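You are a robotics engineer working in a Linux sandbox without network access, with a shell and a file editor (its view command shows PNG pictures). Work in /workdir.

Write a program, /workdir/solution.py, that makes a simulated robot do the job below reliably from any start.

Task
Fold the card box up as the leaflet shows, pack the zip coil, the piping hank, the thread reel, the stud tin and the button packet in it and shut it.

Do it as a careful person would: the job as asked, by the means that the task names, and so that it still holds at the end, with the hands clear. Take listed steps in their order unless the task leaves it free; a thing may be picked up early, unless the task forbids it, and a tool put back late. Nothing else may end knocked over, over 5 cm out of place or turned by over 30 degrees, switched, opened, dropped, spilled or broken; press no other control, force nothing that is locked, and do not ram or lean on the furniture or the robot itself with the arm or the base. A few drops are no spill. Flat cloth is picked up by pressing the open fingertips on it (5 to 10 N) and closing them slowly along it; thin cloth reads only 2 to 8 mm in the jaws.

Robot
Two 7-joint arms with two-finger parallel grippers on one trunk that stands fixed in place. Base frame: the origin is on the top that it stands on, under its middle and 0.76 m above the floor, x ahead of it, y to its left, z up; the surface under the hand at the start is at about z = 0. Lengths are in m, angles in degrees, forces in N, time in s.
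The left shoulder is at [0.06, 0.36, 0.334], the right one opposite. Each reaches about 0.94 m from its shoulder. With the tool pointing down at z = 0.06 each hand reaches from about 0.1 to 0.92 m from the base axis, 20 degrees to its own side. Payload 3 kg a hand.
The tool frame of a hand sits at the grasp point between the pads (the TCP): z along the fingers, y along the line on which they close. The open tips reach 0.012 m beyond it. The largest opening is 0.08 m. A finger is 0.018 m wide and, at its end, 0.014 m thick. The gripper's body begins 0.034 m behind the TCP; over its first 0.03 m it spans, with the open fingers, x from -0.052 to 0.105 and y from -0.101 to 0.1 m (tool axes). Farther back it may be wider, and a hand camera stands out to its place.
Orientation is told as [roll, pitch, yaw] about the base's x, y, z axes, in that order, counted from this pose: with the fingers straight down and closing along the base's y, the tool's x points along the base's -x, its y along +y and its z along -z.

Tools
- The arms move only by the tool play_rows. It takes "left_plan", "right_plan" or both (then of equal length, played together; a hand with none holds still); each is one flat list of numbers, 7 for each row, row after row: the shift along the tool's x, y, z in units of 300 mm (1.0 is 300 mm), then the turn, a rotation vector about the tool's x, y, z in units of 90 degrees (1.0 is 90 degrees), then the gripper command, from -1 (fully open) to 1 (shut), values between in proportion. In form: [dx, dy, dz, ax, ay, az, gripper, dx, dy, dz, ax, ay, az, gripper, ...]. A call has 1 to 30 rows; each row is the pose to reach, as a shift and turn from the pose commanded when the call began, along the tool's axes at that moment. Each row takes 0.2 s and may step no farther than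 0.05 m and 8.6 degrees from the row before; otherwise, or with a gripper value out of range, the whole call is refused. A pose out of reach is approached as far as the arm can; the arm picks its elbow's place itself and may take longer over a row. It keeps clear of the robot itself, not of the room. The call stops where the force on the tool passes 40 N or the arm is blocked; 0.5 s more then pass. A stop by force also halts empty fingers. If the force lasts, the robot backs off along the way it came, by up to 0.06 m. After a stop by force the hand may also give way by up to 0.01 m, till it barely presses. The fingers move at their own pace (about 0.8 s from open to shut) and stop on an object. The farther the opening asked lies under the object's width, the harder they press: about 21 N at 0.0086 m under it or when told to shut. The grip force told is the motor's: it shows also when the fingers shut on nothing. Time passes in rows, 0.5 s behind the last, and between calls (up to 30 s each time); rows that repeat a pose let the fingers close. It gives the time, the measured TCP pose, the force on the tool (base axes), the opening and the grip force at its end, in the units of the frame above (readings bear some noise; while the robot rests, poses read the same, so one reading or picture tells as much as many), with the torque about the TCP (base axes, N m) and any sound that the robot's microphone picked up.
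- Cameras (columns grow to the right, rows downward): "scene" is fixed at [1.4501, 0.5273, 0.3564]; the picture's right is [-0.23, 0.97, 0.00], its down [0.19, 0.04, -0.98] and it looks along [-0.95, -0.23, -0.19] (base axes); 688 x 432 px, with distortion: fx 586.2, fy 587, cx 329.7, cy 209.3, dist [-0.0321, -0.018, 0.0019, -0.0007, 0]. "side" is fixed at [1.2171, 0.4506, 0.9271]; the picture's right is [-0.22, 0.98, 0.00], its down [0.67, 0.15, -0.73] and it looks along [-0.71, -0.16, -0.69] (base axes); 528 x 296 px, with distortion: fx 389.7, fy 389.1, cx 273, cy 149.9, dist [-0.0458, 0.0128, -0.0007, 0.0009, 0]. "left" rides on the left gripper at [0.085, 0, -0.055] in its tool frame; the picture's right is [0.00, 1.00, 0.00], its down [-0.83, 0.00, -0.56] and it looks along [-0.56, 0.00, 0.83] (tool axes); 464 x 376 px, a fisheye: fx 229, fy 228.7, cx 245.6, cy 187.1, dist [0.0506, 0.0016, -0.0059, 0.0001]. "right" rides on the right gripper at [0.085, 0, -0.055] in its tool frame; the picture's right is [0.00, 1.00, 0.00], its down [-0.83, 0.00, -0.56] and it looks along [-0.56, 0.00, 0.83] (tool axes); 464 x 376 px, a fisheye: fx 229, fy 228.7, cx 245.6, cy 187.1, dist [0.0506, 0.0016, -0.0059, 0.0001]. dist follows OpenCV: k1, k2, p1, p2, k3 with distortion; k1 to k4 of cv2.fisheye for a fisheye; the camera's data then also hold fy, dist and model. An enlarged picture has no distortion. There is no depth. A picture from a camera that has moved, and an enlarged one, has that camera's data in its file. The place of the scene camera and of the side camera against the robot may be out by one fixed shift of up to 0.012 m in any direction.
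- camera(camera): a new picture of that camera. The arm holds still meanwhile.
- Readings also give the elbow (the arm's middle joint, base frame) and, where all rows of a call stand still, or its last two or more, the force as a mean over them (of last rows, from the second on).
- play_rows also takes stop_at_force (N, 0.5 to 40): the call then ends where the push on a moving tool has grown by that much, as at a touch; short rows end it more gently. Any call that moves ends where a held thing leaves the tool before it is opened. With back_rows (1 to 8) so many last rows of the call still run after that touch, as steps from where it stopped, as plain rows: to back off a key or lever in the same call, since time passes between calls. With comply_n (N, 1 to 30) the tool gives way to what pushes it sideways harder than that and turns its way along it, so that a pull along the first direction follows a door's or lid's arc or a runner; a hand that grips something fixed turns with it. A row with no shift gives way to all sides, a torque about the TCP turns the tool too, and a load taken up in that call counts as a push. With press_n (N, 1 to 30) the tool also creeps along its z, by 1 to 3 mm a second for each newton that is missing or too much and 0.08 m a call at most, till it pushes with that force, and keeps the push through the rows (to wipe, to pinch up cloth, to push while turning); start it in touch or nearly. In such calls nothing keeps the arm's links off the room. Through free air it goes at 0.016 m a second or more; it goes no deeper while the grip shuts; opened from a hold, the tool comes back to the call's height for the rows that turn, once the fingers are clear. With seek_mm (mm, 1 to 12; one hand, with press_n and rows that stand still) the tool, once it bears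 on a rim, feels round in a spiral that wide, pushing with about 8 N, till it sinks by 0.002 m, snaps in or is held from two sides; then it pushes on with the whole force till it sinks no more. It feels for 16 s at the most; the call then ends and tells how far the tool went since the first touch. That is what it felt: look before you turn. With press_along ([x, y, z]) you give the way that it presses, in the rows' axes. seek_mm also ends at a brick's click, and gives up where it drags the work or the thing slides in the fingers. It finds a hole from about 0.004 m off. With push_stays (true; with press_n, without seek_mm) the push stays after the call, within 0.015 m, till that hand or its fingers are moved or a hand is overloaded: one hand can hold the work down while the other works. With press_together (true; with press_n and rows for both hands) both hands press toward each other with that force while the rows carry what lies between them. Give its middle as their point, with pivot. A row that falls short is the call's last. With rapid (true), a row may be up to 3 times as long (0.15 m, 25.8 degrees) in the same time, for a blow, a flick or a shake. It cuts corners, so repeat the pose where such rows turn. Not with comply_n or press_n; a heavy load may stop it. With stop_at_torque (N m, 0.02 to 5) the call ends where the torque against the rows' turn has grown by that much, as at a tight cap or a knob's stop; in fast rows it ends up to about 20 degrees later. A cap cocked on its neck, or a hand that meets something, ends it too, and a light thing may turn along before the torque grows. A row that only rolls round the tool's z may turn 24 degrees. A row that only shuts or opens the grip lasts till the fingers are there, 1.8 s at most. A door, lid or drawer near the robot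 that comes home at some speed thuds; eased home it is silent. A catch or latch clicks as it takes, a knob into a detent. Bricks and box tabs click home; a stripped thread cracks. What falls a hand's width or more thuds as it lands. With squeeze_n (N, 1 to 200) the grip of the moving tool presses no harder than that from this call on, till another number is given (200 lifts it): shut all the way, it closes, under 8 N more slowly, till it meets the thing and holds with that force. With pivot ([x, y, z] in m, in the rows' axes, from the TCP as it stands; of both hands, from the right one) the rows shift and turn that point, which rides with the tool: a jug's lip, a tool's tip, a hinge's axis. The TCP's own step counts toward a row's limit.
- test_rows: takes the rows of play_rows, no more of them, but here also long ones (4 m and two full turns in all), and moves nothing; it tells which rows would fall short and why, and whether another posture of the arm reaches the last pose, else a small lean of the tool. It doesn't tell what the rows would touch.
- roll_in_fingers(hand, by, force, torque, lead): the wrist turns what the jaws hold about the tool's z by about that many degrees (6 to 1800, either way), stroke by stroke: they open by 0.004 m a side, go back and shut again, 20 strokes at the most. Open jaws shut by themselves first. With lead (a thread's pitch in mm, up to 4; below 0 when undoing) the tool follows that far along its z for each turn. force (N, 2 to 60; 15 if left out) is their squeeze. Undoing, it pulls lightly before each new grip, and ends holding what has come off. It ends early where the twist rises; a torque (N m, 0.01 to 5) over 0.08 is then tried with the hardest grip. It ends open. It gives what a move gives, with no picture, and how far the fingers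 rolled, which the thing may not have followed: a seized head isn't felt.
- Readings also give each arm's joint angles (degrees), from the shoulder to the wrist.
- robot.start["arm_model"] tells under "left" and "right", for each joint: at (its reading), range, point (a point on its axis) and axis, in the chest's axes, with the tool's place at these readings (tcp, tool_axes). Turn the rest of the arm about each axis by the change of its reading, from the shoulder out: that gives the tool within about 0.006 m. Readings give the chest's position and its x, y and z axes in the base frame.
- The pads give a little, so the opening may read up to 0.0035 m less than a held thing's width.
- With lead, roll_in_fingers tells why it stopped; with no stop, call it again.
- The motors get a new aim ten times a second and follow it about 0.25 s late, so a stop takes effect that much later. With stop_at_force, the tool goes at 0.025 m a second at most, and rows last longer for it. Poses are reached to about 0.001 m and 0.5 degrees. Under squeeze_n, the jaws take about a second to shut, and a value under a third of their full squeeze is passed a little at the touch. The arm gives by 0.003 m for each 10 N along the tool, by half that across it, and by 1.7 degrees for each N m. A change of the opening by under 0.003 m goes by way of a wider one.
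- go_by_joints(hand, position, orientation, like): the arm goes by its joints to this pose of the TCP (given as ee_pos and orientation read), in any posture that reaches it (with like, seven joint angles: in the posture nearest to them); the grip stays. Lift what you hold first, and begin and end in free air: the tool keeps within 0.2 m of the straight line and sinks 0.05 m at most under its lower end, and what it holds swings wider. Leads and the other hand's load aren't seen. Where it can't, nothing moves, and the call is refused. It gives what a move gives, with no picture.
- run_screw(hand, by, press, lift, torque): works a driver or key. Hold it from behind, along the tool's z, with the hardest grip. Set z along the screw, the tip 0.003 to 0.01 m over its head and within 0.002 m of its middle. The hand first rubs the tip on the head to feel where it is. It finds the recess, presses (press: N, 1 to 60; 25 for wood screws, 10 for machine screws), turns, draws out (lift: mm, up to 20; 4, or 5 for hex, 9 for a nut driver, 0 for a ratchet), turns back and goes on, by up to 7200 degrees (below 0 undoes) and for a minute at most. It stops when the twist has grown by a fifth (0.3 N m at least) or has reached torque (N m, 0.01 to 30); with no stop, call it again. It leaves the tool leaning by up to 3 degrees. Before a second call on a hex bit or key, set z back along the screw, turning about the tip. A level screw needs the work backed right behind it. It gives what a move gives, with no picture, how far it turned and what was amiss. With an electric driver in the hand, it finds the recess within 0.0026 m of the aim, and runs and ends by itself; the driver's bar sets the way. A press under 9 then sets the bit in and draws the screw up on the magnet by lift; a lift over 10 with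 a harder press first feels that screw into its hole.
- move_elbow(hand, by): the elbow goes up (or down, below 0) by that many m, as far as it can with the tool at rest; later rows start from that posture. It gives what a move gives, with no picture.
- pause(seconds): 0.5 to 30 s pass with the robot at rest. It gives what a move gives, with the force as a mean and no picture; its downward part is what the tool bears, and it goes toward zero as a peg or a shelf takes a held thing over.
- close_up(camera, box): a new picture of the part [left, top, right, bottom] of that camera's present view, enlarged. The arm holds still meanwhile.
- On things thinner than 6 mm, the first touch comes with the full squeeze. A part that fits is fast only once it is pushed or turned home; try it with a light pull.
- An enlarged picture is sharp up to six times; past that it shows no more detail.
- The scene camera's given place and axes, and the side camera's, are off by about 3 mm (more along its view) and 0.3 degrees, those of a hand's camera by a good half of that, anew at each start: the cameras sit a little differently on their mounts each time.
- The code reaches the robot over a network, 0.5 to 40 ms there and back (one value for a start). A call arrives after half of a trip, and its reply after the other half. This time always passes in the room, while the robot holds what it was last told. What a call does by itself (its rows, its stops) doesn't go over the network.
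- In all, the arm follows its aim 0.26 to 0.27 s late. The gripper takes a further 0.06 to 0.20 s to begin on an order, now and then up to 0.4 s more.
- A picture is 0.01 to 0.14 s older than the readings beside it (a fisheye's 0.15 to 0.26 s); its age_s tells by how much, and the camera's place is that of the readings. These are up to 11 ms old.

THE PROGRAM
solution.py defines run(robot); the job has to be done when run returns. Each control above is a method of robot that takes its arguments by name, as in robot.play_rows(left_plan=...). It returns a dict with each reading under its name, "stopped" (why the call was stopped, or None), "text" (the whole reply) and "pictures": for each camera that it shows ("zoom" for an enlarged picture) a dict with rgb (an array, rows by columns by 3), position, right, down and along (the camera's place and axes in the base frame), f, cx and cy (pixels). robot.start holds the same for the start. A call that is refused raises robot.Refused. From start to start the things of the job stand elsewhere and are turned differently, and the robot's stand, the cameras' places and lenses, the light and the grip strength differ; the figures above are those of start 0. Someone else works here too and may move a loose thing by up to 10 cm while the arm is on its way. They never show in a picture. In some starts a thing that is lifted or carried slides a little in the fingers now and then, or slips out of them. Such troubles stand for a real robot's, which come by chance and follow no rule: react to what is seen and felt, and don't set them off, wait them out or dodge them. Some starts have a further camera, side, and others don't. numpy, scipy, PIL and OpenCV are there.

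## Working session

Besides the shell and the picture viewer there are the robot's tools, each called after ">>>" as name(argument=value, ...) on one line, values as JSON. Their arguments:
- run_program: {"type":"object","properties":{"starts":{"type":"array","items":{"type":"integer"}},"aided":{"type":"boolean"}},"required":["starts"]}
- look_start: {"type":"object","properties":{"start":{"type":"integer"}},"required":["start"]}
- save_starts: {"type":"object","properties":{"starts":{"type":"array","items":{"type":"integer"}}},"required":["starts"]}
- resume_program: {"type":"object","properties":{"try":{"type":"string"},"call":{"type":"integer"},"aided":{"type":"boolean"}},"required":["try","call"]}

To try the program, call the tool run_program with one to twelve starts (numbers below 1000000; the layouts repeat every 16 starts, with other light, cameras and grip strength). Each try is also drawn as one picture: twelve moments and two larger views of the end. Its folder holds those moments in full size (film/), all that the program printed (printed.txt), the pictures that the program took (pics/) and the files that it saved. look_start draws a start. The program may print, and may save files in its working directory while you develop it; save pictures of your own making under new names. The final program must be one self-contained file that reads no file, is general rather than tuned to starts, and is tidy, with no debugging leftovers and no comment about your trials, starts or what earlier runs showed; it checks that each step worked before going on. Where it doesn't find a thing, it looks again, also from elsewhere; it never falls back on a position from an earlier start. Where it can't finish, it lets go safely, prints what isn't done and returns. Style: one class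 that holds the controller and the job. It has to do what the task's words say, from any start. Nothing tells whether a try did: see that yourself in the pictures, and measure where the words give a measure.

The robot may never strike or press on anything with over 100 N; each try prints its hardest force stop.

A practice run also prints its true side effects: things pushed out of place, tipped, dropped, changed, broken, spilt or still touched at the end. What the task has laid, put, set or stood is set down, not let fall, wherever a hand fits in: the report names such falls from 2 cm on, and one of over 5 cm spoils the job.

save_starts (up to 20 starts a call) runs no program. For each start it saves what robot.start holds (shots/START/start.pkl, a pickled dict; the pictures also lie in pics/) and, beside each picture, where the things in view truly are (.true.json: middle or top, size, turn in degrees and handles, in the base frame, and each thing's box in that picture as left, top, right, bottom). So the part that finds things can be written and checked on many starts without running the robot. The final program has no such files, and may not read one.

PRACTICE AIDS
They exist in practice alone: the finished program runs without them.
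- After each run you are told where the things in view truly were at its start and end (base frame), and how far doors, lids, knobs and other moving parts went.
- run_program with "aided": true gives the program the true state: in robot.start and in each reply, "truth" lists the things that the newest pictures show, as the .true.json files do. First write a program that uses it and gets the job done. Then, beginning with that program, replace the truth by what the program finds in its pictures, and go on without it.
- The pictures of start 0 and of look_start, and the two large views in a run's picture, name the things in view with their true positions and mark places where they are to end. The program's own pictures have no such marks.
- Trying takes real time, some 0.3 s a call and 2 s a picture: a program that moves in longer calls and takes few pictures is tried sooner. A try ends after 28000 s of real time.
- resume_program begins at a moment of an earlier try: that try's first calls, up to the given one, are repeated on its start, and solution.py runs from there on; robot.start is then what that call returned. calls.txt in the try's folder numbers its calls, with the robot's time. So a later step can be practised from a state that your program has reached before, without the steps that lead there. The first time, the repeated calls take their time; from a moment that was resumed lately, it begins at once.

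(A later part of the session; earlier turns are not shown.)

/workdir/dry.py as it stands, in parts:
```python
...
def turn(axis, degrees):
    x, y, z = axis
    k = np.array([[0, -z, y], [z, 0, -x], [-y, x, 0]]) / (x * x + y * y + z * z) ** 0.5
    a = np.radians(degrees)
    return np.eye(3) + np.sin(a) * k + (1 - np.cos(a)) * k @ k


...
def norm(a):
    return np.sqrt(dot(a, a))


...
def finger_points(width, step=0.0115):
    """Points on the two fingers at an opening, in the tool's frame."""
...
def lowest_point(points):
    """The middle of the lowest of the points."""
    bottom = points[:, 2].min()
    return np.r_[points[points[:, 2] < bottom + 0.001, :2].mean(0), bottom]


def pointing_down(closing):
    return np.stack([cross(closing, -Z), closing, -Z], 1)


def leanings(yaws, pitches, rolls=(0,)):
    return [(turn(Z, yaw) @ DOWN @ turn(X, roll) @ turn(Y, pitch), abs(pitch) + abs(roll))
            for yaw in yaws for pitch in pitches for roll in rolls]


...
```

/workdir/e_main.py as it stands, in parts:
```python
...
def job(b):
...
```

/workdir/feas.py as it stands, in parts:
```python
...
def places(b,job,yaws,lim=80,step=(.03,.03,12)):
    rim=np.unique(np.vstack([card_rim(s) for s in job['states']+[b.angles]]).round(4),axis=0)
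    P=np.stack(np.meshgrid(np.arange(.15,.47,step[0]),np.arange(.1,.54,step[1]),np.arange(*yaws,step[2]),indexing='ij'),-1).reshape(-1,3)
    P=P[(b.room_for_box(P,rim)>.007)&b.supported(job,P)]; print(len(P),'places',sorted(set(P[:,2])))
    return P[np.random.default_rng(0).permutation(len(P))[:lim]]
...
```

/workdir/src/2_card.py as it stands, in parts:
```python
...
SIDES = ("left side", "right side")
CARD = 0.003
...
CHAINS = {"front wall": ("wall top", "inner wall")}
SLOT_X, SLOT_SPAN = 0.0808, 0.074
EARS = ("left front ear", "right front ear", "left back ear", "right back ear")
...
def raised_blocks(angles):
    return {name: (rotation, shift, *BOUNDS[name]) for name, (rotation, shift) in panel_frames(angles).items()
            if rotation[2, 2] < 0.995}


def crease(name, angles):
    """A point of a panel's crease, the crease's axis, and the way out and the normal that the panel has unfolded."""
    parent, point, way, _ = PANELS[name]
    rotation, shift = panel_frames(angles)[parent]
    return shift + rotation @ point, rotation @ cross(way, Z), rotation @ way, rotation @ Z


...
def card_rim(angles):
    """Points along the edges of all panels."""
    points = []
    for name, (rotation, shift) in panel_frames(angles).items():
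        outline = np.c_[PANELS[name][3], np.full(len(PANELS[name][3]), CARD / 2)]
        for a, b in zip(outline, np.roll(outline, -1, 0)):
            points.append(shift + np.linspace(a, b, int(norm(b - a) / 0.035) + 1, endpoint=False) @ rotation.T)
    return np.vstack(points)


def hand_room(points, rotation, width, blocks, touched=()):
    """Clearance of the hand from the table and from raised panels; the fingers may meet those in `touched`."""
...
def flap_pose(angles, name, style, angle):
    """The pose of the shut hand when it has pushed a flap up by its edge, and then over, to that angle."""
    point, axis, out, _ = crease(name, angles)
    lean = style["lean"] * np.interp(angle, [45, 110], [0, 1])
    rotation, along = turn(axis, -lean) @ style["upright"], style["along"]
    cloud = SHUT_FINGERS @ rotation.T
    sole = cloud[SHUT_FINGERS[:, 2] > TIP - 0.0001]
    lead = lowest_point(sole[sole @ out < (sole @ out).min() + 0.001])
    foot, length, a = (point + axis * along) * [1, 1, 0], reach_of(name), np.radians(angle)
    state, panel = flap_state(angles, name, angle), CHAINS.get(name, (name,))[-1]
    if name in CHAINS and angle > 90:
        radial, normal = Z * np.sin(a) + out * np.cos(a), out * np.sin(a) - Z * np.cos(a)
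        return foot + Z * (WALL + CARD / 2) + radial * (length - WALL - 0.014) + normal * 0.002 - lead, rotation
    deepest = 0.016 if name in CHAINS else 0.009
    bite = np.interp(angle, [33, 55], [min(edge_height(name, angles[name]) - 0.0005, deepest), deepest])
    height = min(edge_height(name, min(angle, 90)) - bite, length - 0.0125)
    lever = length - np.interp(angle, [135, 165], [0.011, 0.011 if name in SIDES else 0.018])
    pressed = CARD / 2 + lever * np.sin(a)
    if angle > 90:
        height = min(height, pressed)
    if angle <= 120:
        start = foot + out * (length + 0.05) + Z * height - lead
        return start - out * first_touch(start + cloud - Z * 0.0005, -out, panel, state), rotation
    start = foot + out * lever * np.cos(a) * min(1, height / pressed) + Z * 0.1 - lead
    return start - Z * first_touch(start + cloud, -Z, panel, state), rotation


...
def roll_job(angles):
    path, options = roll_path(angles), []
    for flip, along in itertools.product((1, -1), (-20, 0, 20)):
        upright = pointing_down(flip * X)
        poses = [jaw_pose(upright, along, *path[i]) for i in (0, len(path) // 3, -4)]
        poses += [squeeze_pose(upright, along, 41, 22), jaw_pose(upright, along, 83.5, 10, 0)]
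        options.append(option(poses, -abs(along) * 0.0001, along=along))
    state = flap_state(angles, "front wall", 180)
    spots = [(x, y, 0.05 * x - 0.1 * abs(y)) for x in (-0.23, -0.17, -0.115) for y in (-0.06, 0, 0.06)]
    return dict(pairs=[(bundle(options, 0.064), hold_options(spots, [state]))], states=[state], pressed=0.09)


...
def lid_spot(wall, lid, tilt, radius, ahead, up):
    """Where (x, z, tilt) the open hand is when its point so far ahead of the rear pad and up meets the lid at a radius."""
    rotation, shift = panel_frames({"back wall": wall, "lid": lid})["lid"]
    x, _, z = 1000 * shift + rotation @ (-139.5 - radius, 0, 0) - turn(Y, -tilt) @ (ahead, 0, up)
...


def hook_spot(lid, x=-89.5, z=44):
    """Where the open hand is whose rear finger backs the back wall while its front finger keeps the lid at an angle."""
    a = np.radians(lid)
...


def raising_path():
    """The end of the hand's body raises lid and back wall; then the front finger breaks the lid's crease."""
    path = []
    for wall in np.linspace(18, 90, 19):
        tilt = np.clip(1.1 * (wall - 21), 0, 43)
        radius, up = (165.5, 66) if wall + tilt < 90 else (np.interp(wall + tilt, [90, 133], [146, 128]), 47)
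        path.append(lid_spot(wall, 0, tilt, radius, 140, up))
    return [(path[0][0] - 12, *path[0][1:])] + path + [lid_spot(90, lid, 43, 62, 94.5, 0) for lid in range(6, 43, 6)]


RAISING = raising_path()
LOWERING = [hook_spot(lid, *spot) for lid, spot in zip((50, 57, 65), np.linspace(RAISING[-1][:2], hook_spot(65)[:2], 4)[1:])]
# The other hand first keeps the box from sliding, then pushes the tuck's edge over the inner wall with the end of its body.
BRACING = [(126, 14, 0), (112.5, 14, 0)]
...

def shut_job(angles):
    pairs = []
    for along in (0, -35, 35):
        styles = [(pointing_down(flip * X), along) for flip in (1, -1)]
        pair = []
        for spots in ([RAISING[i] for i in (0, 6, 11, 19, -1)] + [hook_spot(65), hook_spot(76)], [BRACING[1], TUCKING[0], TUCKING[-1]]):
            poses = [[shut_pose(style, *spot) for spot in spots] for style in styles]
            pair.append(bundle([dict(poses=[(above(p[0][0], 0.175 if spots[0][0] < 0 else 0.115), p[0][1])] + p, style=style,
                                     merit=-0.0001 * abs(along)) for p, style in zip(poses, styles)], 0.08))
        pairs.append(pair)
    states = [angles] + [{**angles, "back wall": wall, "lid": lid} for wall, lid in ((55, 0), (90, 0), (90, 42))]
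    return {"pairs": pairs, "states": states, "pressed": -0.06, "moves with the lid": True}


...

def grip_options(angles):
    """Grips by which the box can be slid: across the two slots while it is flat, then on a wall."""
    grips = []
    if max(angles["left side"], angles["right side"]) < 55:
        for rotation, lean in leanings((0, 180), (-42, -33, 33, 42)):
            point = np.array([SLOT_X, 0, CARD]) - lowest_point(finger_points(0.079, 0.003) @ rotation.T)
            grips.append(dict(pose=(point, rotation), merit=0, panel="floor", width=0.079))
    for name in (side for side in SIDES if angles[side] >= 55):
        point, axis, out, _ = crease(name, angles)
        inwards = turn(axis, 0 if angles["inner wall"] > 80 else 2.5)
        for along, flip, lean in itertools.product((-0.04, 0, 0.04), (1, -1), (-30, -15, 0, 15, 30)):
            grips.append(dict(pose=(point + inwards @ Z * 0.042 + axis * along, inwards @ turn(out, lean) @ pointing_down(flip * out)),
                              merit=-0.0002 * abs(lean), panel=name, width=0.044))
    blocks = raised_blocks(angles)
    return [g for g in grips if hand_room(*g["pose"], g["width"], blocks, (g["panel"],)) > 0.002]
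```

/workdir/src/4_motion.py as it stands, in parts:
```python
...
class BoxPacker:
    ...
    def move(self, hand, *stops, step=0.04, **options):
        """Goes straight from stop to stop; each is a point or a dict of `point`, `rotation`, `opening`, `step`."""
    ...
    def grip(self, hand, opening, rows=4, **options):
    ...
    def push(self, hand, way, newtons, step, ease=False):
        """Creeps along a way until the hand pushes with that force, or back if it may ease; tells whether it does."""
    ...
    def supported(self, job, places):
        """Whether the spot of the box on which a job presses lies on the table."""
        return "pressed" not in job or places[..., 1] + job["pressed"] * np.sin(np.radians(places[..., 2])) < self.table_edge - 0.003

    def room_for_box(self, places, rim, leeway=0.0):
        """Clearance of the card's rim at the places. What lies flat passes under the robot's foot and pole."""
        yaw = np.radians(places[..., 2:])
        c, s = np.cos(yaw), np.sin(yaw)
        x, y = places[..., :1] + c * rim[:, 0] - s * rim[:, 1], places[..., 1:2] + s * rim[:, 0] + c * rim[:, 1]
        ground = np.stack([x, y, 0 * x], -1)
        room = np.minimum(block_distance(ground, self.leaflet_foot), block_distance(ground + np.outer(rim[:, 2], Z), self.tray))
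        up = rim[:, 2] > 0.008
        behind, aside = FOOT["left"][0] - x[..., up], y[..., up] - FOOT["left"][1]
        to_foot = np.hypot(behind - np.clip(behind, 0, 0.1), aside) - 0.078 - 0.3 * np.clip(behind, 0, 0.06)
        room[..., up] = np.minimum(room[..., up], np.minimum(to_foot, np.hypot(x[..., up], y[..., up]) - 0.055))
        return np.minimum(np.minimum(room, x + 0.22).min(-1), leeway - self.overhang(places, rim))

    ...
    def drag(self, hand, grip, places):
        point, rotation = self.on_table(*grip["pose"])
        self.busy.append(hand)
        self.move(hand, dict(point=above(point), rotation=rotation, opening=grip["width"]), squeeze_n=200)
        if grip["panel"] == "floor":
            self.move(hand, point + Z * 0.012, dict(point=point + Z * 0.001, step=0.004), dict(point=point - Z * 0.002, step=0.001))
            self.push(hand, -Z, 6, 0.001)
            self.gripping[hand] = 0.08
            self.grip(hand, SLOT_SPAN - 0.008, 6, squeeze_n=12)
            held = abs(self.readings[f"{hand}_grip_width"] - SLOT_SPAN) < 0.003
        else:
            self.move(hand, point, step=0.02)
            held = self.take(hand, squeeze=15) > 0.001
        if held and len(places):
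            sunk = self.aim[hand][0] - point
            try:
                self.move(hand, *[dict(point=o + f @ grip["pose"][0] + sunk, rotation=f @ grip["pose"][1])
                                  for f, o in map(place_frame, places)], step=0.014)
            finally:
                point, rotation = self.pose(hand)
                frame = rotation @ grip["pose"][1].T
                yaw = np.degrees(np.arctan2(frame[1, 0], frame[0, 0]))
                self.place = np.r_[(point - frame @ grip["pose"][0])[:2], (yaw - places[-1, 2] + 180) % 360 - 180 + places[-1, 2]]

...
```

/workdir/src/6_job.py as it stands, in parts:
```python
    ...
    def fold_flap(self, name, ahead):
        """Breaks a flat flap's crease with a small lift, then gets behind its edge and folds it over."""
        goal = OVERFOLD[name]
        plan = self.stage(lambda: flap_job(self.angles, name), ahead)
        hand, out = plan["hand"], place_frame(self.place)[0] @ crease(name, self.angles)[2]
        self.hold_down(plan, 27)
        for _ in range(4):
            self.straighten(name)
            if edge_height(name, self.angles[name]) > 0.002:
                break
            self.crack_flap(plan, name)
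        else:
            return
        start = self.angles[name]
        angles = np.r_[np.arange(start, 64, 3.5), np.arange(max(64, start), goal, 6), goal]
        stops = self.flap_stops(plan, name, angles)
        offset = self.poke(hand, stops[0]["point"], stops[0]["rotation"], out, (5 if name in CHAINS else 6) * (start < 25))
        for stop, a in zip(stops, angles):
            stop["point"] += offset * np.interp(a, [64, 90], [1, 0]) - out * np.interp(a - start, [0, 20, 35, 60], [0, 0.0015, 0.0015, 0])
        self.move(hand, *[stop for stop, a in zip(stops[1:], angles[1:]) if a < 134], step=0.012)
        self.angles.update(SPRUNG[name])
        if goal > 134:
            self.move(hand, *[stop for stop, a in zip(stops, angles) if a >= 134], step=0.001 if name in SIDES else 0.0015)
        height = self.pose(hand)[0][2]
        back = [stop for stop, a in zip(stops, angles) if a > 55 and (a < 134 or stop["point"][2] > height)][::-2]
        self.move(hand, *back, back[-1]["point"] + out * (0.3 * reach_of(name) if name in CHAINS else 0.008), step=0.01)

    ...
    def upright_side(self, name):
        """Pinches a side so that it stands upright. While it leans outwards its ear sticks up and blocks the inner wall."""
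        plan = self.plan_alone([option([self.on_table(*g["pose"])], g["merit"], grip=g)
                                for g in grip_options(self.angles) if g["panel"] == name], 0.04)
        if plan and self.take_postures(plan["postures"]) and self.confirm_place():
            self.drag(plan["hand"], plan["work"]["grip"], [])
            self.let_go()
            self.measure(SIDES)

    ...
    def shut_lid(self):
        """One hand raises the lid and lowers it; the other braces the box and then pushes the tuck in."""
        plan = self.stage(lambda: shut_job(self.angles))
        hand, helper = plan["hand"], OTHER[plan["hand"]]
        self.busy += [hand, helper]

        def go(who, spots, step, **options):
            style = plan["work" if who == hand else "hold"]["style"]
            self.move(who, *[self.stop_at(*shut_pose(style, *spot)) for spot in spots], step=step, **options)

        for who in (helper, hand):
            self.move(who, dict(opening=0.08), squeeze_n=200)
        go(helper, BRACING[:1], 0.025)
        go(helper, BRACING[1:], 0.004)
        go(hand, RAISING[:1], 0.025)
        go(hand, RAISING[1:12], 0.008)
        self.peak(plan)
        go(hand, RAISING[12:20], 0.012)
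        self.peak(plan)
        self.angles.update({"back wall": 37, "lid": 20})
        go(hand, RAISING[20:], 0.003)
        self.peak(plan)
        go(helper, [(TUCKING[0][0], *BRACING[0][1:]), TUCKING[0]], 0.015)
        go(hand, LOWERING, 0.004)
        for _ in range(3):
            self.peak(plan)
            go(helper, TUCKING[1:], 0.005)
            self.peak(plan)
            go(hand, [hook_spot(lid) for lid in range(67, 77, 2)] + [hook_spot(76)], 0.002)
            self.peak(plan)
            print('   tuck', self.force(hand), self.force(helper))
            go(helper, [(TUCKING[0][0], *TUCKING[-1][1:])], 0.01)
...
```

```bash
cd /workdir && cp -r src old/src_ctx12a && python - <<'E'
import re
def sub(f,a,b,n=1):
    s=open(f).read(); assert s.count(a)>=1,(f,a); open(f,'w').write(s.replace(a,b) if n==0 else s.replace(a,b,n))
c='src/2_card.py'; m='src/4_motion.py'; j='src/6_job.py'
sub(c,"int(norm(b - a) / 0.035) + 1","int(norm(b - a) / 0.028) + 1")
sub(c,"[0.011, 0.011 if name in SIDES else 0.018])","[0.011, 0.011 if name in SIDES else 0.018 + 0.0008 * lean])")
s=open(c).read()
a=s.index("def raising_path():"); b=s.index("# The other hand first keeps")
s=s[:a]+'''def lid_slope(angles):
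    """The angle at which the lid's edge stands, seen from the crease of the back wall."""
    a = np.radians([angles["back wall"], angles["back wall"] + angles["lid"]])
    return np.degrees(np.arctan2(np.sin(a) @ (53, 165), np.cos(a) @ (53, 165)))


def raising_path(angles):
    """The end of the hand's body raises lid and back wall; the front finger breaks the lid's crease and slides up the lid."""
    path = []
    for wall in np.linspace(np.clip(lid_slope(angles) - 8, 18, 74), 90, 19):
        tilt = np.clip(1.1 * (wall - 21), 0, 43)
        radius, up = (165.5, 66) if wall + tilt < 90 else (np.interp(wall + tilt, [90, 133], [146, 128]), 47)
        path.append(lid_spot(wall, 0, tilt, radius, 140, up))
    return [(path[0][0] - 12, *path[0][1:])] + path + [lid_spot(90, lid, 43, 62, 94.5, 0) for lid in (6, 12, 18)] + [hook_spot(48)]


'''+s[b:]
s=s.replace("for spots in ([RAISING[i] for i in (0, 6, 11, 19, -1)] + [hook_spot(65), hook_spot(76)],","for spots in ([path[i] for i in (0, 6, 11, 19, -1)] + [hook_spot(65), hook_spot(76)],")
s=s.replace("def shut_job(angles):\n    pairs = []","def shut_job(angles):\n    pairs, path = [], raising_path(angles)")
s=s.replace("((55, 0), (90, 0), (90, 42))]","((55, 0), (90, 0), (90, 16), (90, 32), (90, 48))]")
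s=s.replace('"pressed": -0.06,','"pressed": (-0.06, 0.07),').replace("pressed=0.09)","pressed=(0.09,))")
a=s.index("def grip_options(angles):")
s=s[:a]+'''def grip_options(angles):
    """Grips by which the box can be slid: across the two slots while it is flat, then on a wall."""
    grips, firm = [], angles["inner wall"] > 80
    if max(angles["left side"], angles["right side"]) < 55:
        for rotation, lean in leanings((0, 180), (-42, -33, 33, 42)):
            point = np.array([SLOT_X, 0, CARD]) - lowest_point(finger_points(0.079, 0.003) @ rotation.T)
            grips.append(dict(pose=(point, rotation), merit=0, panels=("floor",), width=0.079))
    for name in [side for side in SIDES if angles[side] >= 55] + ["front wall"] * firm:
        point, axis, out, _ = crease(name, angles)
        inwards, panels = turn(axis, 0 if firm else 2.5), (name,) if name in SIDES else (name, *CHAINS[name], *EARS[:2])
        point = point + inwards @ Z * (0.047 if firm else 0.042) - out * 0.0035 * (name in CHAINS)
        for along, flip, lean in itertools.product((-0.04, 0, 0.04), (1, -1), (-30, -15, 0, 15, 30)):
            grips.append(dict(pose=(point + axis * along - Z * 0.0001 * firm * abs(lean), inwards @ turn(out, lean) @ pointing_down(flip * out)),
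                              merit=-0.0002 * abs(lean), panels=panels, width=0.04))
    blocks = raised_blocks(angles)
    return [g for g in grips if hand_room(*g["pose"], g["width"], blocks, g["panels"]) > 0.002]
'''
open(c,'w').write(s)
sub(m,'''        return "pressed" not in job or places[..., 1] + job["pressed"] * np.sin(np.radians(places[..., 2])) < self.table_edge - 0.003''',
'''        spots = places[..., 1:2] + np.array(job.get("pressed", (0,))) * np.sin(np.radians(places[..., 2:]))
        return (spots < self.table_edge - 0.003).all(-1) | ("pressed" not in job)''')
sub(m,'"""Whether the spot of the box on which a job presses lies on the table."""','"""Whether the spots of the box on which a job presses lie on the table."""')
sub(m,"np.hypot(behind - np.clip(behind, 0, 0.1), aside) - 0.078 - 0.3 * np.clip(behind, 0, 0.06)","np.hypot(behind - np.clip(behind, 0, 0.1), aside + 0.004) - 0.094")
sub(m,'if grip["panel"] == "floor":','if "floor" in grip["panels"]:')
sub(j,'if g["panel"] == name]','if name in g["panels"]]')
s=open(j).read()
s=s.replace('''        self.busy += [hand, helper]

''','''        self.busy += [hand, helper]
        path, self.heard = raising_path(self.angles), ""

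''').replace("RAISING[","path[").replace("go(hand, LOWERING, 0.004)","go(hand, [hook_spot(lid) for lid in (54, 60, 65)], 0.004)")
s=s.replace('''            self.move(hand, *[stop for stop, a in zip(stops, angles) if a >= 134], step=0.001 if name in SIDES else 0.0015)
''','''            self.move(hand, *[stop for stop, a in zip(stops, angles) if a >= 134], step=0.001 if name in SIDES else 0.0015)
            self.push(hand, -Z, 10 * (name not in SIDES), 0.001)
''')
open(j,'w').write(s)
E
cat dryall.sh drysum.sh; ./mk.sh e_main.py; (timeout 560 ./dryall.sh 10 8 0 5 > /dev/null 2>&1; ./drysum.sh) 
```

```text
#!/bin/sh
export OMP_NUM_THREADS=1 OPENBLAS_NUM_THREADS=1
cat src/[1-8]*.py aid.py e_main.py > dry.py; rm -f w/f/*
echo ${@:-0 1 2 3 4 5 6 7 8 9 10 11 12 13 14 15} | tr ' ' '\n' | xargs -P ${P:-2} -I{} sh -c 'timeout 900 python3 -u fake.py {} > w/f/{}.txt 2>&1'
#!/bin/sh
for f in $(ls w/f | sort -n); do g=w/f/$f; echo ${f%.txt} slides $(grep -c slide $g) $(grep "t=" $g | tail -1 | cut -c1-22) OOR $(grep -c FAKE $g) minclear $(grep -o "clear [0-9.]*" $g | cut -c9- | sort | head -3) "|" $(grep "^fold\|^pack\|^shut" $g | tail -1) $(tail -1 $g | grep Error | cut -c1-70); done
0 slides 10 t=738 cpu=94 [ 0.3 OOR 0 minclear 005 006 008 | shut
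5 slides 13 t=792 cpu=112 [ 0. OOR 1 minclear 004 012 013 | shut
8 slides 8 t=708 cpu=71 [ 0.3 OOR 0 minclear 005 006 006 | shut
10 slides 7 t=716 cpu=60 [ 0.3 OOR 0 minclear 005 006 007 | shut
```

>>> run_program(starts=[32,33,34,36,37,39,40,42,44,45,46,47], aided=true)

```text
start 32: the program ran to its end; ended at 989 s after 626 calls; force stops 1, the hardest at 40 N; side effects: kit box flap is still touched; picture: runs/073_start32/film.png
truly, at the start (base frame, m): card box middle [0.252, 0.255, 0.002], turned 87.0 degrees; zip coil middle [0.609, 0.349, 0.017], turned 171.0 degrees; card box inside top [0.251, 0.255, 0.003], turned 87.0 degrees; piping hank middle [0.595, 0.26, 0.016], turned 171.0 degrees; thread reel middle [0.528, 0.321, 0.018], turned 171.0 degrees; stud tin middle [0.512, 0.213, 0.015], turned 171.0 degrees; button packet middle [0.58, 0.166, 0.016], turned 171.0 degrees; card box right front ear middle [0.371, 0.377, 0.002], turned to -0.0 degrees (shut 90.0, open 0.0); card box right side middle [0.259, 0.383, 0.002], turned to 0.0 degrees (shut 90.0, open 0.0); notions tray middle [0.559, 0.266, 0.006], turned 171.0 degrees; card box left front ear middle [0.359, 0.121, 0.002], turned to -0.0 degrees (shut 90.0, open 0.0); card box inner wall middle [0.425, 0.246, 0.002], turned to -0.0 degrees (shut 90.0, open 0.0); card box wall top middle [0.395, 0.248, 0.002], turned to -0.0 degrees (shut 90.0, open 0.0); card box right back ear middle [0.146, 0.388, 0.002], turned to 0.0 degrees (shut 90.0, open 0.0); leaflet middle [0.301, -0.117, 0.133], turned 172.0 degrees; card box front wall middle [0.366, 0.249, 0.002], turned to -0.0 degrees (shut 90.0, open 0.0)
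truly, at the end (base frame, m): card box middle [0.27, 0.144, 0.002], turned -84.0 degrees; zip coil middle [0.225, 0.182, 0.016], turned -108.0 degrees; card box inside top [0.272, 0.144, 0.003], turned -84.0 degrees; piping hank middle [0.302, 0.19, 0.015], turned -84.0 degrees; thread reel middle [0.268, 0.127, 0.017], turned -134.0 degrees; stud tin middle [0.233, 0.094, 0.014], turned 12.0 degrees; button packet middle [0.322, 0.105, 0.015], turned -84.0 degrees; card box lid flap middle [0.371, 0.154, 0.224], turned to 53.1 degrees (shut 90.0, open 0.0); card box wall top middle [0.187, 0.135, 0.055], turned to 82.0 degrees (shut 90.0, open 0.0); card box lid middle [0.385, 0.156, 0.129], turned to 27.5 degrees (shut 90.0, open 0.0); card box front wall middle [0.184, 0.134, 0.028], turned to 89.5 degrees (shut 90.0, open 0.0); card box left front ear middle [0.179, 0.207, 0.028], turned to 89.6 degrees (shut 90.0, open 0.0); card box inner wall middle [0.191, 0.135, 0.029], turned to 97.2 degrees (shut 90.0, open 0.0); card box right lid wing middle [0.375, 0.058, 0.133], turned to 93.2 degrees (shut 90.0, open 0.0); card box left lid wing middle [0.354, 0.25, 0.133], turned to 90.5 degrees (shut 90.0, open 0.0); card box right front ear middle [0.195, 0.064, 0.027], turned to 89.6 degrees (shut 90.0, open 0.0)
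truly, parts that move: card box right front ear turns from 90 (shut) to 0 (open) degrees: -0 at the start, -72.4 to 150 on the way, 89.6 at the end; card box right side turns from 90 (shut) to 0 (open) degrees: 0 at the start, 0 to 161.4 on the way, 91.2 at the end; card box left front ear turns from 90 (shut) to 0 (open) degrees: -0 at the start, -62.3 to 150 on the way, 89.6 at the end; card box inner wall turns from 90 (shut) to 0 (open) degrees: -0 at the start, -0 to 110.7 on the way, 97.2 at the end; card box wall top turns from 90 (shut) to 0 (open) degrees: -0 at the start, -0.1 to 98.1 on the way, 82 at the end; card box right back ear turns from 90 (shut) to 0 (open) degrees: 0 at the start, -78.8 to 172 on the way, 94.2 at the end; card box front wall turns from 90 (shut) to 0 (open) degrees: -0 at the start, -3 to 90.5 on the way, 89.5 at the end; card box left side turns from 90 (shut) to 0 (open) degrees: 0 at the start, 0 to 158.5 on the way, 90 at the end
RuntimeError("it didn't manage to shut")

start 33: the program ran to its end; ended at 1081 s after 685 calls; force stops 2, the hardest at 42 N; side effects: none; picture: runs/073_start33/film.png
truly, at the start (base frame, m): card box middle [0.25, 0.243, 0.002], turned 95.0 degrees; zip coil middle [0.519, 0.179, 0.017], turned -3.0 degrees; card box inside top [0.248, 0.243, 0.003], turned 95.0 degrees; piping hank middle [0.524, 0.269, 0.016], turned -3.0 degrees; thread reel middle [0.597, 0.215, 0.018], turned -3.0 degrees; stud tin middle [0.601, 0.325, 0.015], turned -3.0 degrees; button packet middle [0.529, 0.364, 0.016], turned -3.0 degrees; card box right front ear middle [0.352, 0.379, 0.002], turned to -0.0 degrees (shut 90.0, open 0.0); card box right side middle [0.24, 0.371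, 0.002], turned to 0.0 degrees (shut 90.0, open 0.0); leaflet middle [0.406, -0.085, 0.133], turned 166.0 degrees; card box right back ear middle [0.128, 0.362, 0.002], turned to 0.0 degrees (shut 90.0, open 0.0); card box front wall middle [0.363, 0.252, 0.002], turned to -0.0 degrees (shut 90.0, open 0.0); card box wall top middle [0.393, 0.254, 0.002], turned to -0.0 degrees (shut 90.0, open 0.0); card box inner wall middle [0.422, 0.257, 0.002], turned to -0.0 degrees (shut 90.0, open 0.0); iron heat dial middle [0.92, 0.015, 0.087], turned to 0.0 degrees (shut 0.0, open 270.0); notions tray middle [0.56, 0.267, 0.006], turned -3.0 degrees
truly, at the end (base frame, m): card box middle [0.292, 0.177, 0.002], turned -89.0 degrees; zip coil middle [0.25, 0.219, 0.016], turned 178.0 degrees; card box inside top [0.293, 0.177, 0.003], turned -89.0 degrees; piping hank middle [0.325, 0.22, 0.015], turned 91.0 degrees; thread reel middle [0.294, 0.163, 0.017], turned 172.0 degrees; stud tin middle [0.251, 0.134, 0.014], turned 133.0 degrees; button packet middle [0.34, 0.135, 0.015], turned 91.0 degrees; card box lid flap middle [0.38, 0.178, 0.217], turned to 48.5 degrees (shut 90.0, open 0.0); card box lid middle [0.405, 0.178, 0.123], turned to 45.6 degrees (shut 90.0, open 0.0); card box wall top middle [0.208, 0.176, 0.055], turned to 79.3 degrees (shut 90.0, open 0.0); card box right lid wing middle [0.385, 0.082, 0.125], turned to 92.7 degrees (shut 90.0, open 0.0); card box front wall middle [0.205, 0.176, 0.028], turned to 89.6 degrees (shut 90.0, open 0.0); card box left lid wing middle [0.383, 0.275, 0.125], turned to 90.5 degrees (shut 90.0, open 0.0); card box inner wall middle [0.212, 0.176, 0.03], turned to 99.8 degrees (shut 90.0, open 0.0); card box left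 front ear middle [0.207, 0.248, 0.028], turned to 89.6 degrees (shut 90.0, open 0.0); card box right front ear middle [0.209, 0.104, 0.028], turned to 89.6 degrees (shut 90.0, open 0.0)
truly, parts that move: card box right front ear turns from 90 (shut) to 0 (open) degrees: -0 at the start, -33.9 to 148.5 on the way, 89.6 at the end; card box right side turns from 90 (shut) to 0 (open) degrees: 0 at the start, 0 to 150 on the way, 90.8 at the end; card box right back ear turns from 90 (shut) to 0 (open) degrees: 0 at the start, -40.6 to 172 on the way, 93.4 at the end; card box front wall turns from 90 (shut) to 0 (open) degrees: -0 at the start, -1.2 to 90.5 on the way, 89.6 at the end; card box wall top turns from 90 (shut) to 0 (open) degrees: -0 at the start, -0.3 to 98.1 on the way, 79.3 at the end; card box inner wall turns from 90 (shut) to 0 (open) degrees: -0 at the start, -0 to 111.7 on the way, 99.8 at the end; iron heat dial turns from 0 (shut) to 270 (open) degrees: 0 at the start, 0 to 0 on the way, 0 at the end; card box left side turns from 90 (shut) to 0 (open) degrees: 0 at the start, 0 to 160.9 on the way, 90.1 at the end
RuntimeError("it didn't manage to shut")

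start 34: the program ran to its end; ended at 980 s after 625 calls; force stops 0; side effects: none; picture: runs/073_start34/film.png
truly, at the start (base frame, m): card box middle [0.235, 0.299, 0.002], turned 91.0 degrees; zip coil middle [0.607, 0.293, 0.017], turned -179.0 degrees; card box inside top [0.233, 0.299, 0.003], turned 91.0 degrees; piping hank middle [0.609, 0.203, 0.016], turned -179.0 degrees; thread reel middle [0.532, 0.252, 0.018], turned -179.0 degrees; stud tin middle [0.536, 0.142, 0.015], turned -179.0 degrees; button packet middle [0.611, 0.108, 0.016], turned -179.0 degrees; notions tray middle [0.573, 0.203, 0.006], turned -179.0 degrees; card box right front ear middle [0.345, 0.429, 0.002], turned to -0.0 degrees (shut 90.0, open 0.0); iron heat dial middle [0.92, -0.035, 0.087], turned to 0.0 degrees (shut 0.0, open 270.0); card box left front ear middle [0.35, 0.173, 0.002], turned to -0.0 degrees (shut 90.0, open 0.0); card box right side middle [0.232, 0.427, 0.002], turned to -0.0 degrees (shut 90.0, open 0.0); leaflet middle [0.289, -0.112, 0.133], turned 171.0 degrees; card box inner wall middle [0.407, 0.302, 0.002], turned to -0.0 degrees (shut 90.0, open 0.0); card box wall top middle [0.378, 0.302, 0.002], turned to -0.0 degrees (shut 90.0, open 0.0); iron middle [0.92, -0.02, 0.084], turned -90.0 degrees
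truly, at the end (base frame, m): card box middle [0.325, 0.116, 0.002], turned -90.0 degrees; zip coil middle [0.285, 0.159, 0.016], turned -55.0 degrees; card box inside top [0.327, 0.116, 0.003], turned -90.0 degrees; piping hank middle [0.364, 0.158, 0.015], turned -90.0 degrees; thread reel middle [0.33, 0.104, 0.017], turned 16.0 degrees; stud tin middle [0.286, 0.073, 0.014], turned -59.0 degrees; button packet middle [0.375, 0.073, 0.015], turned -89.0 degrees; card box lid flap middle [0.414, 0.116, 0.218], turned to 46.1 degrees (shut 90.0, open 0.0); card box lid middle [0.439, 0.116, 0.123], turned to 45.8 degrees (shut 90.0, open 0.0); card box left lid wing middle [0.418, 0.213, 0.125], turned to 90.0 degrees (shut 90.0, open 0.0); card box right lid wing middle [0.418, 0.02, 0.125], turned to 93.8 degrees (shut 90.0, open 0.0); card box wall top middle [0.242, 0.115, 0.055], turned to 81.1 degrees (shut 90.0, open 0.0); card box inner wall middle [0.246, 0.115, 0.03], turned to 98.0 degrees (shut 90.0, open 0.0); card box front wall middle [0.239, 0.115, 0.028], turned to 89.5 degrees (shut 90.0, open 0.0); card box left side middle [0.325, 0.217, 0.028], turned to 90.0 degrees (shut 90.0, open 0.0); card box right side middle [0.326, 0.014, 0.028], turned to 90.5 degrees (shut 90.0, open 0.0)
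truly, parts that move: card box right front ear turns from 90 (shut) to 0 (open) degrees: -0 at the start, -63.3 to 148.7 on the way, 89.6 at the end; iron heat dial turns from 0 (shut) to 270 (open) degrees: 0 at the start, 0 to 0 on the way, 0 at the end; card box left front ear turns from 90 (shut) to 0 (open) degrees: -0 at the start, -61.6 to 149.2 on the way, 89.6 at the end; card box right side turns from 90 (shut) to 0 (open) degrees: -0 at the start, -0 to 159.3 on the way, 90.5 at the end; card box inner wall turns from 90 (shut) to 0 (open) degrees: -0 at the start, -1.1 to 109.9 on the way, 98 at the end; card box wall top turns from 90 (shut) to 0 (open) degrees: -0 at the start, -0.2 to 97.3 on the way, 81.1 at the end; card box front wall turns from 90 (shut) to 0 (open) degrees: -0 at the start, -2 to 90.5 on the way, 89.5 at the end; card box left side turns from 90 (shut) to 0 (open) degrees: 0 at the start, 0 to 158.4 on the way, 90 at the end
RuntimeError("it didn't manage to shut")

start 36: the program ran to its end; ended at 897 s after 598 calls; force stops 5, the hardest at 41 N; side effects: none; picture: runs/073_start36/film.png
truly, at the start (base frame, m): card box middle [0.279, 0.179, 0.002], turned 112.0 degrees; zip coil middle [0.6, 0.366, 0.017], turned -175.0 degrees; card box inside top [0.278, 0.178, 0.003], turned 112.0 degrees; piping hank middle [0.607, 0.276, 0.016], turned -175.0 degrees; thread reel middle [0.527, 0.32, 0.018], turned -175.0 degrees; stud tin middle [0.538, 0.211, 0.015], turned -175.0 degrees; button packet middle [0.615, 0.182, 0.016], turned -175.0 degrees; iron heat dial middle [0.92, -0.035, 0.087], turned to 0.0 degrees (shut 0.0, open 270.0); swivel cord sleeve middle [0.92, -0.158, 0.094],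 turned to 0.0 degrees (shut 0.0, open 360.0); iron middle [0.92, -0.02, 0.084], turned -90.0 degrees; iron rest middle [0.92, -0.015, 0.004], turned 90.0 degrees; leaflet middle [0.391, -0.145, 0.133], turned 172.0 degrees; card box left front ear middle [0.432, 0.103, 0.002], turned to -0.0 degrees (shut 90.0, open 0.0); card box right front ear middle [0.335, 0.34, 0.002], turned to -0.0 degrees (shut 90.0, open 0.0); notions tray middle [0.571, 0.274, 0.006], turned -175.0 degrees; card box inner wall middle [0.439, 0.245, 0.002], turned to -0.0 degrees (shut 90.0, open 0.0)
truly, at the end (base frame, m): card box middle [0.345, 0.325, 0.002], turned 174.0 degrees; zip coil middle [0.392, 0.36, 0.016], turned 179.0 degrees; card box inside top [0.345, 0.323, 0.003], turned 174.0 degrees; piping hank middle [0.611, 0.278, 0.016], turned -176.0 degrees; thread reel middle [0.555, 0.289, 0.018], turned -174.0 degrees; stud tin middle [0.305, 0.373, 0.014], turned -92.0 degrees; button packet middle [0.296, 0.281, 0.015], turned 175.0 degrees; notions tray middle [0.575, 0.275, 0.006], turned -176.0 degrees; card box left side middle [0.446, 0.315, 0.028], turned to 89.7 degrees (shut 90.0, open 0.0); card box left back ear middle [0.409, 0.237, 0.028], turned to 94.0 degrees (shut 90.0, open 0.0); card box left front ear middle [0.425, 0.401, 0.028], turned to 89.6 degrees (shut 90.0, open 0.0); card box left lid wing middle [0.42, 0.108, 0.071], turned to 89.9 degrees (shut 90.0, open 0.0); card box wall top middle [0.354, 0.408, 0.055], turned to 81.2 degrees (shut 90.0, open 0.0); card box inner wall middle [0.353, 0.404, 0.03], turned to 97.9 degrees (shut 90.0, open 0.0); card box front wall middle [0.354, 0.411, 0.028], turned to 89.5 degrees (shut 90.0, open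 0.0); card box back wall middle [0.334, 0.214, 0.011], turned to 21.9 degrees (shut 90.0, open 0.0)
truly, parts that move: iron heat dial turns from 0 (shut) to 270 (open) degrees: 0 at the start, 0 to 0 on the way, 0 at the end; swivel cord sleeve turns from 0 (shut) to 360 (open) degrees: 0 at the start, 0 to 0 on the way, 0 at the end; card box left front ear turns from 90 (shut) to 0 (open) degrees: -0 at the start, -71.4 to 150 on the way, 89.6 at the end; card box right front ear turns from 90 (shut) to 0 (open) degrees: -0 at the start, -73.1 to 149.6 on the way, 89.6 at the end; card box inner wall turns from 90 (shut) to 0 (open) degrees: -0 at the start, -1.2 to 110.3 on the way, 97.9 at the end; card box left side turns from 90 (shut) to 0 (open) degrees: 0 at the start, 0 to 159 on the way, 89.7 at the end; card box back wall turns from 90 (shut) to 0 (open) degrees: -0 at the start, -2.2 to 21.9 on the way, 21.9 at the end; card box left back ear turns from 90 (shut) to 0 (open) degrees: 0 at the start, -62.9 to 172 on the way, 94 at the end
RuntimeError("it didn't manage to pack the piping hank")

start 37: the program ran to its end; ended at 1077 s after 692 calls; force stops 1, the hardest at 40 N; side effects: none; picture: runs/073_start37/film.png
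truly, at the start (base frame, m): card box middle [0.252, 0.215, 0.002], turned 62.0 degrees; zip coil middle [0.52, 0.127, 0.017], turned 2.0 degrees; card box inside top [0.25, 0.216, 0.003], turned 62.0 degrees; piping hank middle [0.517, 0.217, 0.016], turned 2.0 degrees; thread reel middle [0.594, 0.169, 0.018], turned 2.0 degrees; stud tin middle [0.589, 0.279, 0.015], turned 2.0 degrees; button packet middle [0.514, 0.312, 0.016], turned 2.0 degrees; iron heat dial middle [0.92, -0.035, 0.087], turned to 0.0 degrees (shut 0.0, open 270.0); card box right side middle [0.311, 0.329, 0.002], turned to 0.0 degrees (shut 90.0, open 0.0); card box right front ear middle [0.411, 0.277, 0.002], turned to -0.0 degrees (shut 90.0, open 0.0); notions tray middle [0.553, 0.218, 0.006], turned 2.0 degrees; swivel cord sleeve middle [0.92, -0.158, 0.094], turned to 0.0 degrees (shut 0.0, open 360.0); leaflet middle [0.313, -0.113, 0.133], turned 166.0 degrees; card box right back ear middle [0.211, 0.381, 0.002], turned to 0.0 degrees (shut 90.0, open 0.0); iron middle [0.92, -0.02, 0.084], turned -90.0 degrees; card box inner wall middle [0.405, 0.135, 0.002], turned to -0.0 degrees (shut 90.0, open 0.0)
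truly, at the end (base frame, m): card box middle [0.293, 0.13, 0.002], turned -89.0 degrees; zip coil middle [0.253, 0.173, 0.016], turned -164.0 degrees; card box inside top [0.295, 0.13, 0.003], turned -89.0 degrees; piping hank middle [0.332, 0.174, 0.015], turned 91.0 degrees; thread reel middle [0.292, 0.118, 0.017], turned -177.0 degrees; stud tin middle [0.53, 0.208, 0.015], turned -5.0 degrees; button packet middle [0.343, 0.088, 0.015], turned 91.0 degrees; card box lid flap middle [0.374, 0.131, 0.216], turned to 48.1 degrees (shut 90.0, open 0.0); card box lid middle [0.403, 0.132, 0.123], turned to 47.3 degrees (shut 90.0, open 0.0); card box left lid wing middle [0.38, 0.227, 0.124], turned to 93.6 degrees (shut 90.0, open 0.0); card box right lid wing middle [0.383, 0.034, 0.124], turned to 89.4 degrees (shut 90.0, open 0.0); card box wall top middle [0.209, 0.129, 0.055], turned to 83.2 degrees (shut 90.0, open 0.0); card box inner wall middle [0.213, 0.129, 0.029], turned to 95.9 degrees (shut 90.0, open 0.0); card box front wall middle [0.206, 0.129, 0.028], turned to 89.5 degrees (shut 90.0, open 0.0); card box right side middle [0.295, 0.029, 0.028], turned to 91.1 degrees (shut 90.0, open 0.0); card box left side middle [0.291, 0.231, 0.028], turned to 90.2 degrees (shut 90.0, open 0.0)
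truly, parts that move: iron heat dial turns from 0 (shut) to 270 (open) degrees: 0 at the start, 0 to 0 on the way, 0 at the end; card box right side turns from 90 (shut) to 0 (open) degrees: 0 at the start, 0 to 161.7 on the way, 91.1 at the end; card box right front ear turns from 90 (shut) to 0 (open) degrees: -0 at the start, -73.9 to 149.3 on the way, 89.6 at the end; swivel cord sleeve turns from 0 (shut) to 360 (open) degrees: 0 at the start, 0 to 0 on the way, 0 at the end; card box right back ear turns from 90 (shut) to 0 (open) degrees: 0 at the start, -78.9 to 172 on the way, 91.7 at the end; card box inner wall turns from 90 (shut) to 0 (open) degrees: -0 at the start, -1.2 to 109.8 on the way, 95.9 at the end; card box left side turns from 90 (shut) to 0 (open) degrees: 0 at the start, 0 to 158.2 on the way, 90.2 at the end; card box left front ear turns from 90 (shut) to 0 (open) degrees: -0 at the start, -61.6 to 149.7 on the way, 89.6 at the end
RuntimeError("it didn't manage to shut")

start 39: the program ran to its end; ended at 707 s after 447 calls; force stops 0; side effects: none; picture: runs/073_start39/film.png
truly, at the start (base frame, m): card box middle [0.264, 0.223, 0.002], turned 107.0 degrees; zip coil middle [0.663, 0.121, 0.017], turned 29.0 degrees; card box inside top [0.263, 0.222, 0.003], turned 107.0 degrees; piping hank middle [0.619, 0.2, 0.016], turned 29.0 degrees; thread reel middle [0.71, 0.193, 0.018], turned 29.0 degrees; stud tin middle [0.655, 0.288, 0.015], turned 29.0 degrees; button packet middle [0.573, 0.283, 0.016], turned 29.0 degrees; iron heat dial middle [0.92, -0.035, 0.087], turned to 0.0 degrees (shut 0.0, open 270.0); notions tray middle [0.651, 0.217, 0.006], turned 29.0 degrees; iron middle [0.92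, -0.02, 0.084], turned -90.0 degrees; card box inner wall middle [0.429, 0.274, 0.002], turned to -0.0 degrees (shut 90.0, open 0.0); swivel cord sleeve middle [0.92, -0.158, 0.094], turned to 0.0 degrees (shut 0.0, open 360.0); card box right front ear middle [0.334, 0.378, 0.002], turned to -0.0 degrees (shut 90.0, open 0.0); card box wall top middle [0.401, 0.265, 0.002], turned to -0.0 degrees (shut 90.0, open 0.0); iron rest middle [0.92, -0.015, 0.004], turned 90.0 degrees; card box front wall middle [0.372, 0.256, 0.002], turned to -0.0 degrees (shut 90.0, open 0.0)
truly, at the end (base frame, m): card box middle [0.377, 0.327, 0.002], turned -162.0 degrees; zip coil middle [0.663, 0.121, 0.017], turned 29.0 degrees; card box inside top [0.378, 0.326, 0.003], turned -162.0 degrees; piping hank middle [0.619, 0.2, 0.016], turned 29.0 degrees; thread reel middle [0.71, 0.193, 0.018], turned 29.0 degrees; stud tin middle [0.655, 0.288, 0.015], turned 29.0 degrees; button packet middle [0.573, 0.283, 0.016], turned 29.0 degrees; card box right side middle [0.281, 0.296, 0.028], turned to 91.1 degrees (shut 90.0, open 0.0); card box left lid wing middle [0.534, 0.157, 0.064], turned to 89.5 degrees (shut 90.0, open 0.0); card box right back ear middle [0.334, 0.228, 0.027], turned to 94.8 degrees (shut 90.0, open 0.0); card box lid flap middle [0.468, 0.047, 0.094], turned to 57.5 degrees (shut 90.0, open 0.0); card box right front ear middle [0.284, 0.385, 0.027], turned to 89.6 degrees (shut 90.0, open 0.0); card box lid middle [0.443, 0.123, 0.044], turned to 6.6 degrees (shut 90.0, open 0.0); card box wall top middle [0.352, 0.407, 0.055], turned to 88.2 degrees (shut 90.0, open 0.0); card box inner wall middle [0.353, 0.403, 0.029], turned to 91.0 degrees (shut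 90.0, open 0.0); card box back wall middle [0.412, 0.22, 0.008], turned to 14.3 degrees (shut 90.0, open 0.0)
truly, parts that move: iron heat dial turns from 0 (shut) to 270 (open) degrees: 0 at the start, 0 to 0 on the way, 0 at the end; card box inner wall turns from 90 (shut) to 0 (open) degrees: -0 at the start, -0.2 to 110.4 on the way, 91 at the end; swivel cord sleeve turns from 0 (shut) to 360 (open) degrees: 0 at the start, 0 to 0 on the way, 0 at the end; card box right front ear turns from 90 (shut) to 0 (open) degrees: -0 at the start, -61.8 to 149.1 on the way, 89.6 at the end; card box wall top turns from 90 (shut) to 0 (open) degrees: -0 at the start, -0.3 to 98.1 on the way, 88.2 at the end; card box front wall turns from 90 (shut) to 0 (open) degrees: -0 at the start, -2.5 to 90.5 on the way, 89.5 at the end; card box left side turns from 90 (shut) to 0 (open) degrees: 0 at the start, 0 to 158.5 on the way, 90.8 at the end; card box left back ear turns from 90 (shut) to 0 (open) degrees: 0 at the start, -70.1 to 172 on the way, 94.4 at the end
RuntimeError('no place was found at which both hands reach the box')

start 40: the program ran to its end; ended at 964 s after 633 calls; force stops 0; side effects: none; picture: runs/073_start40/film.png
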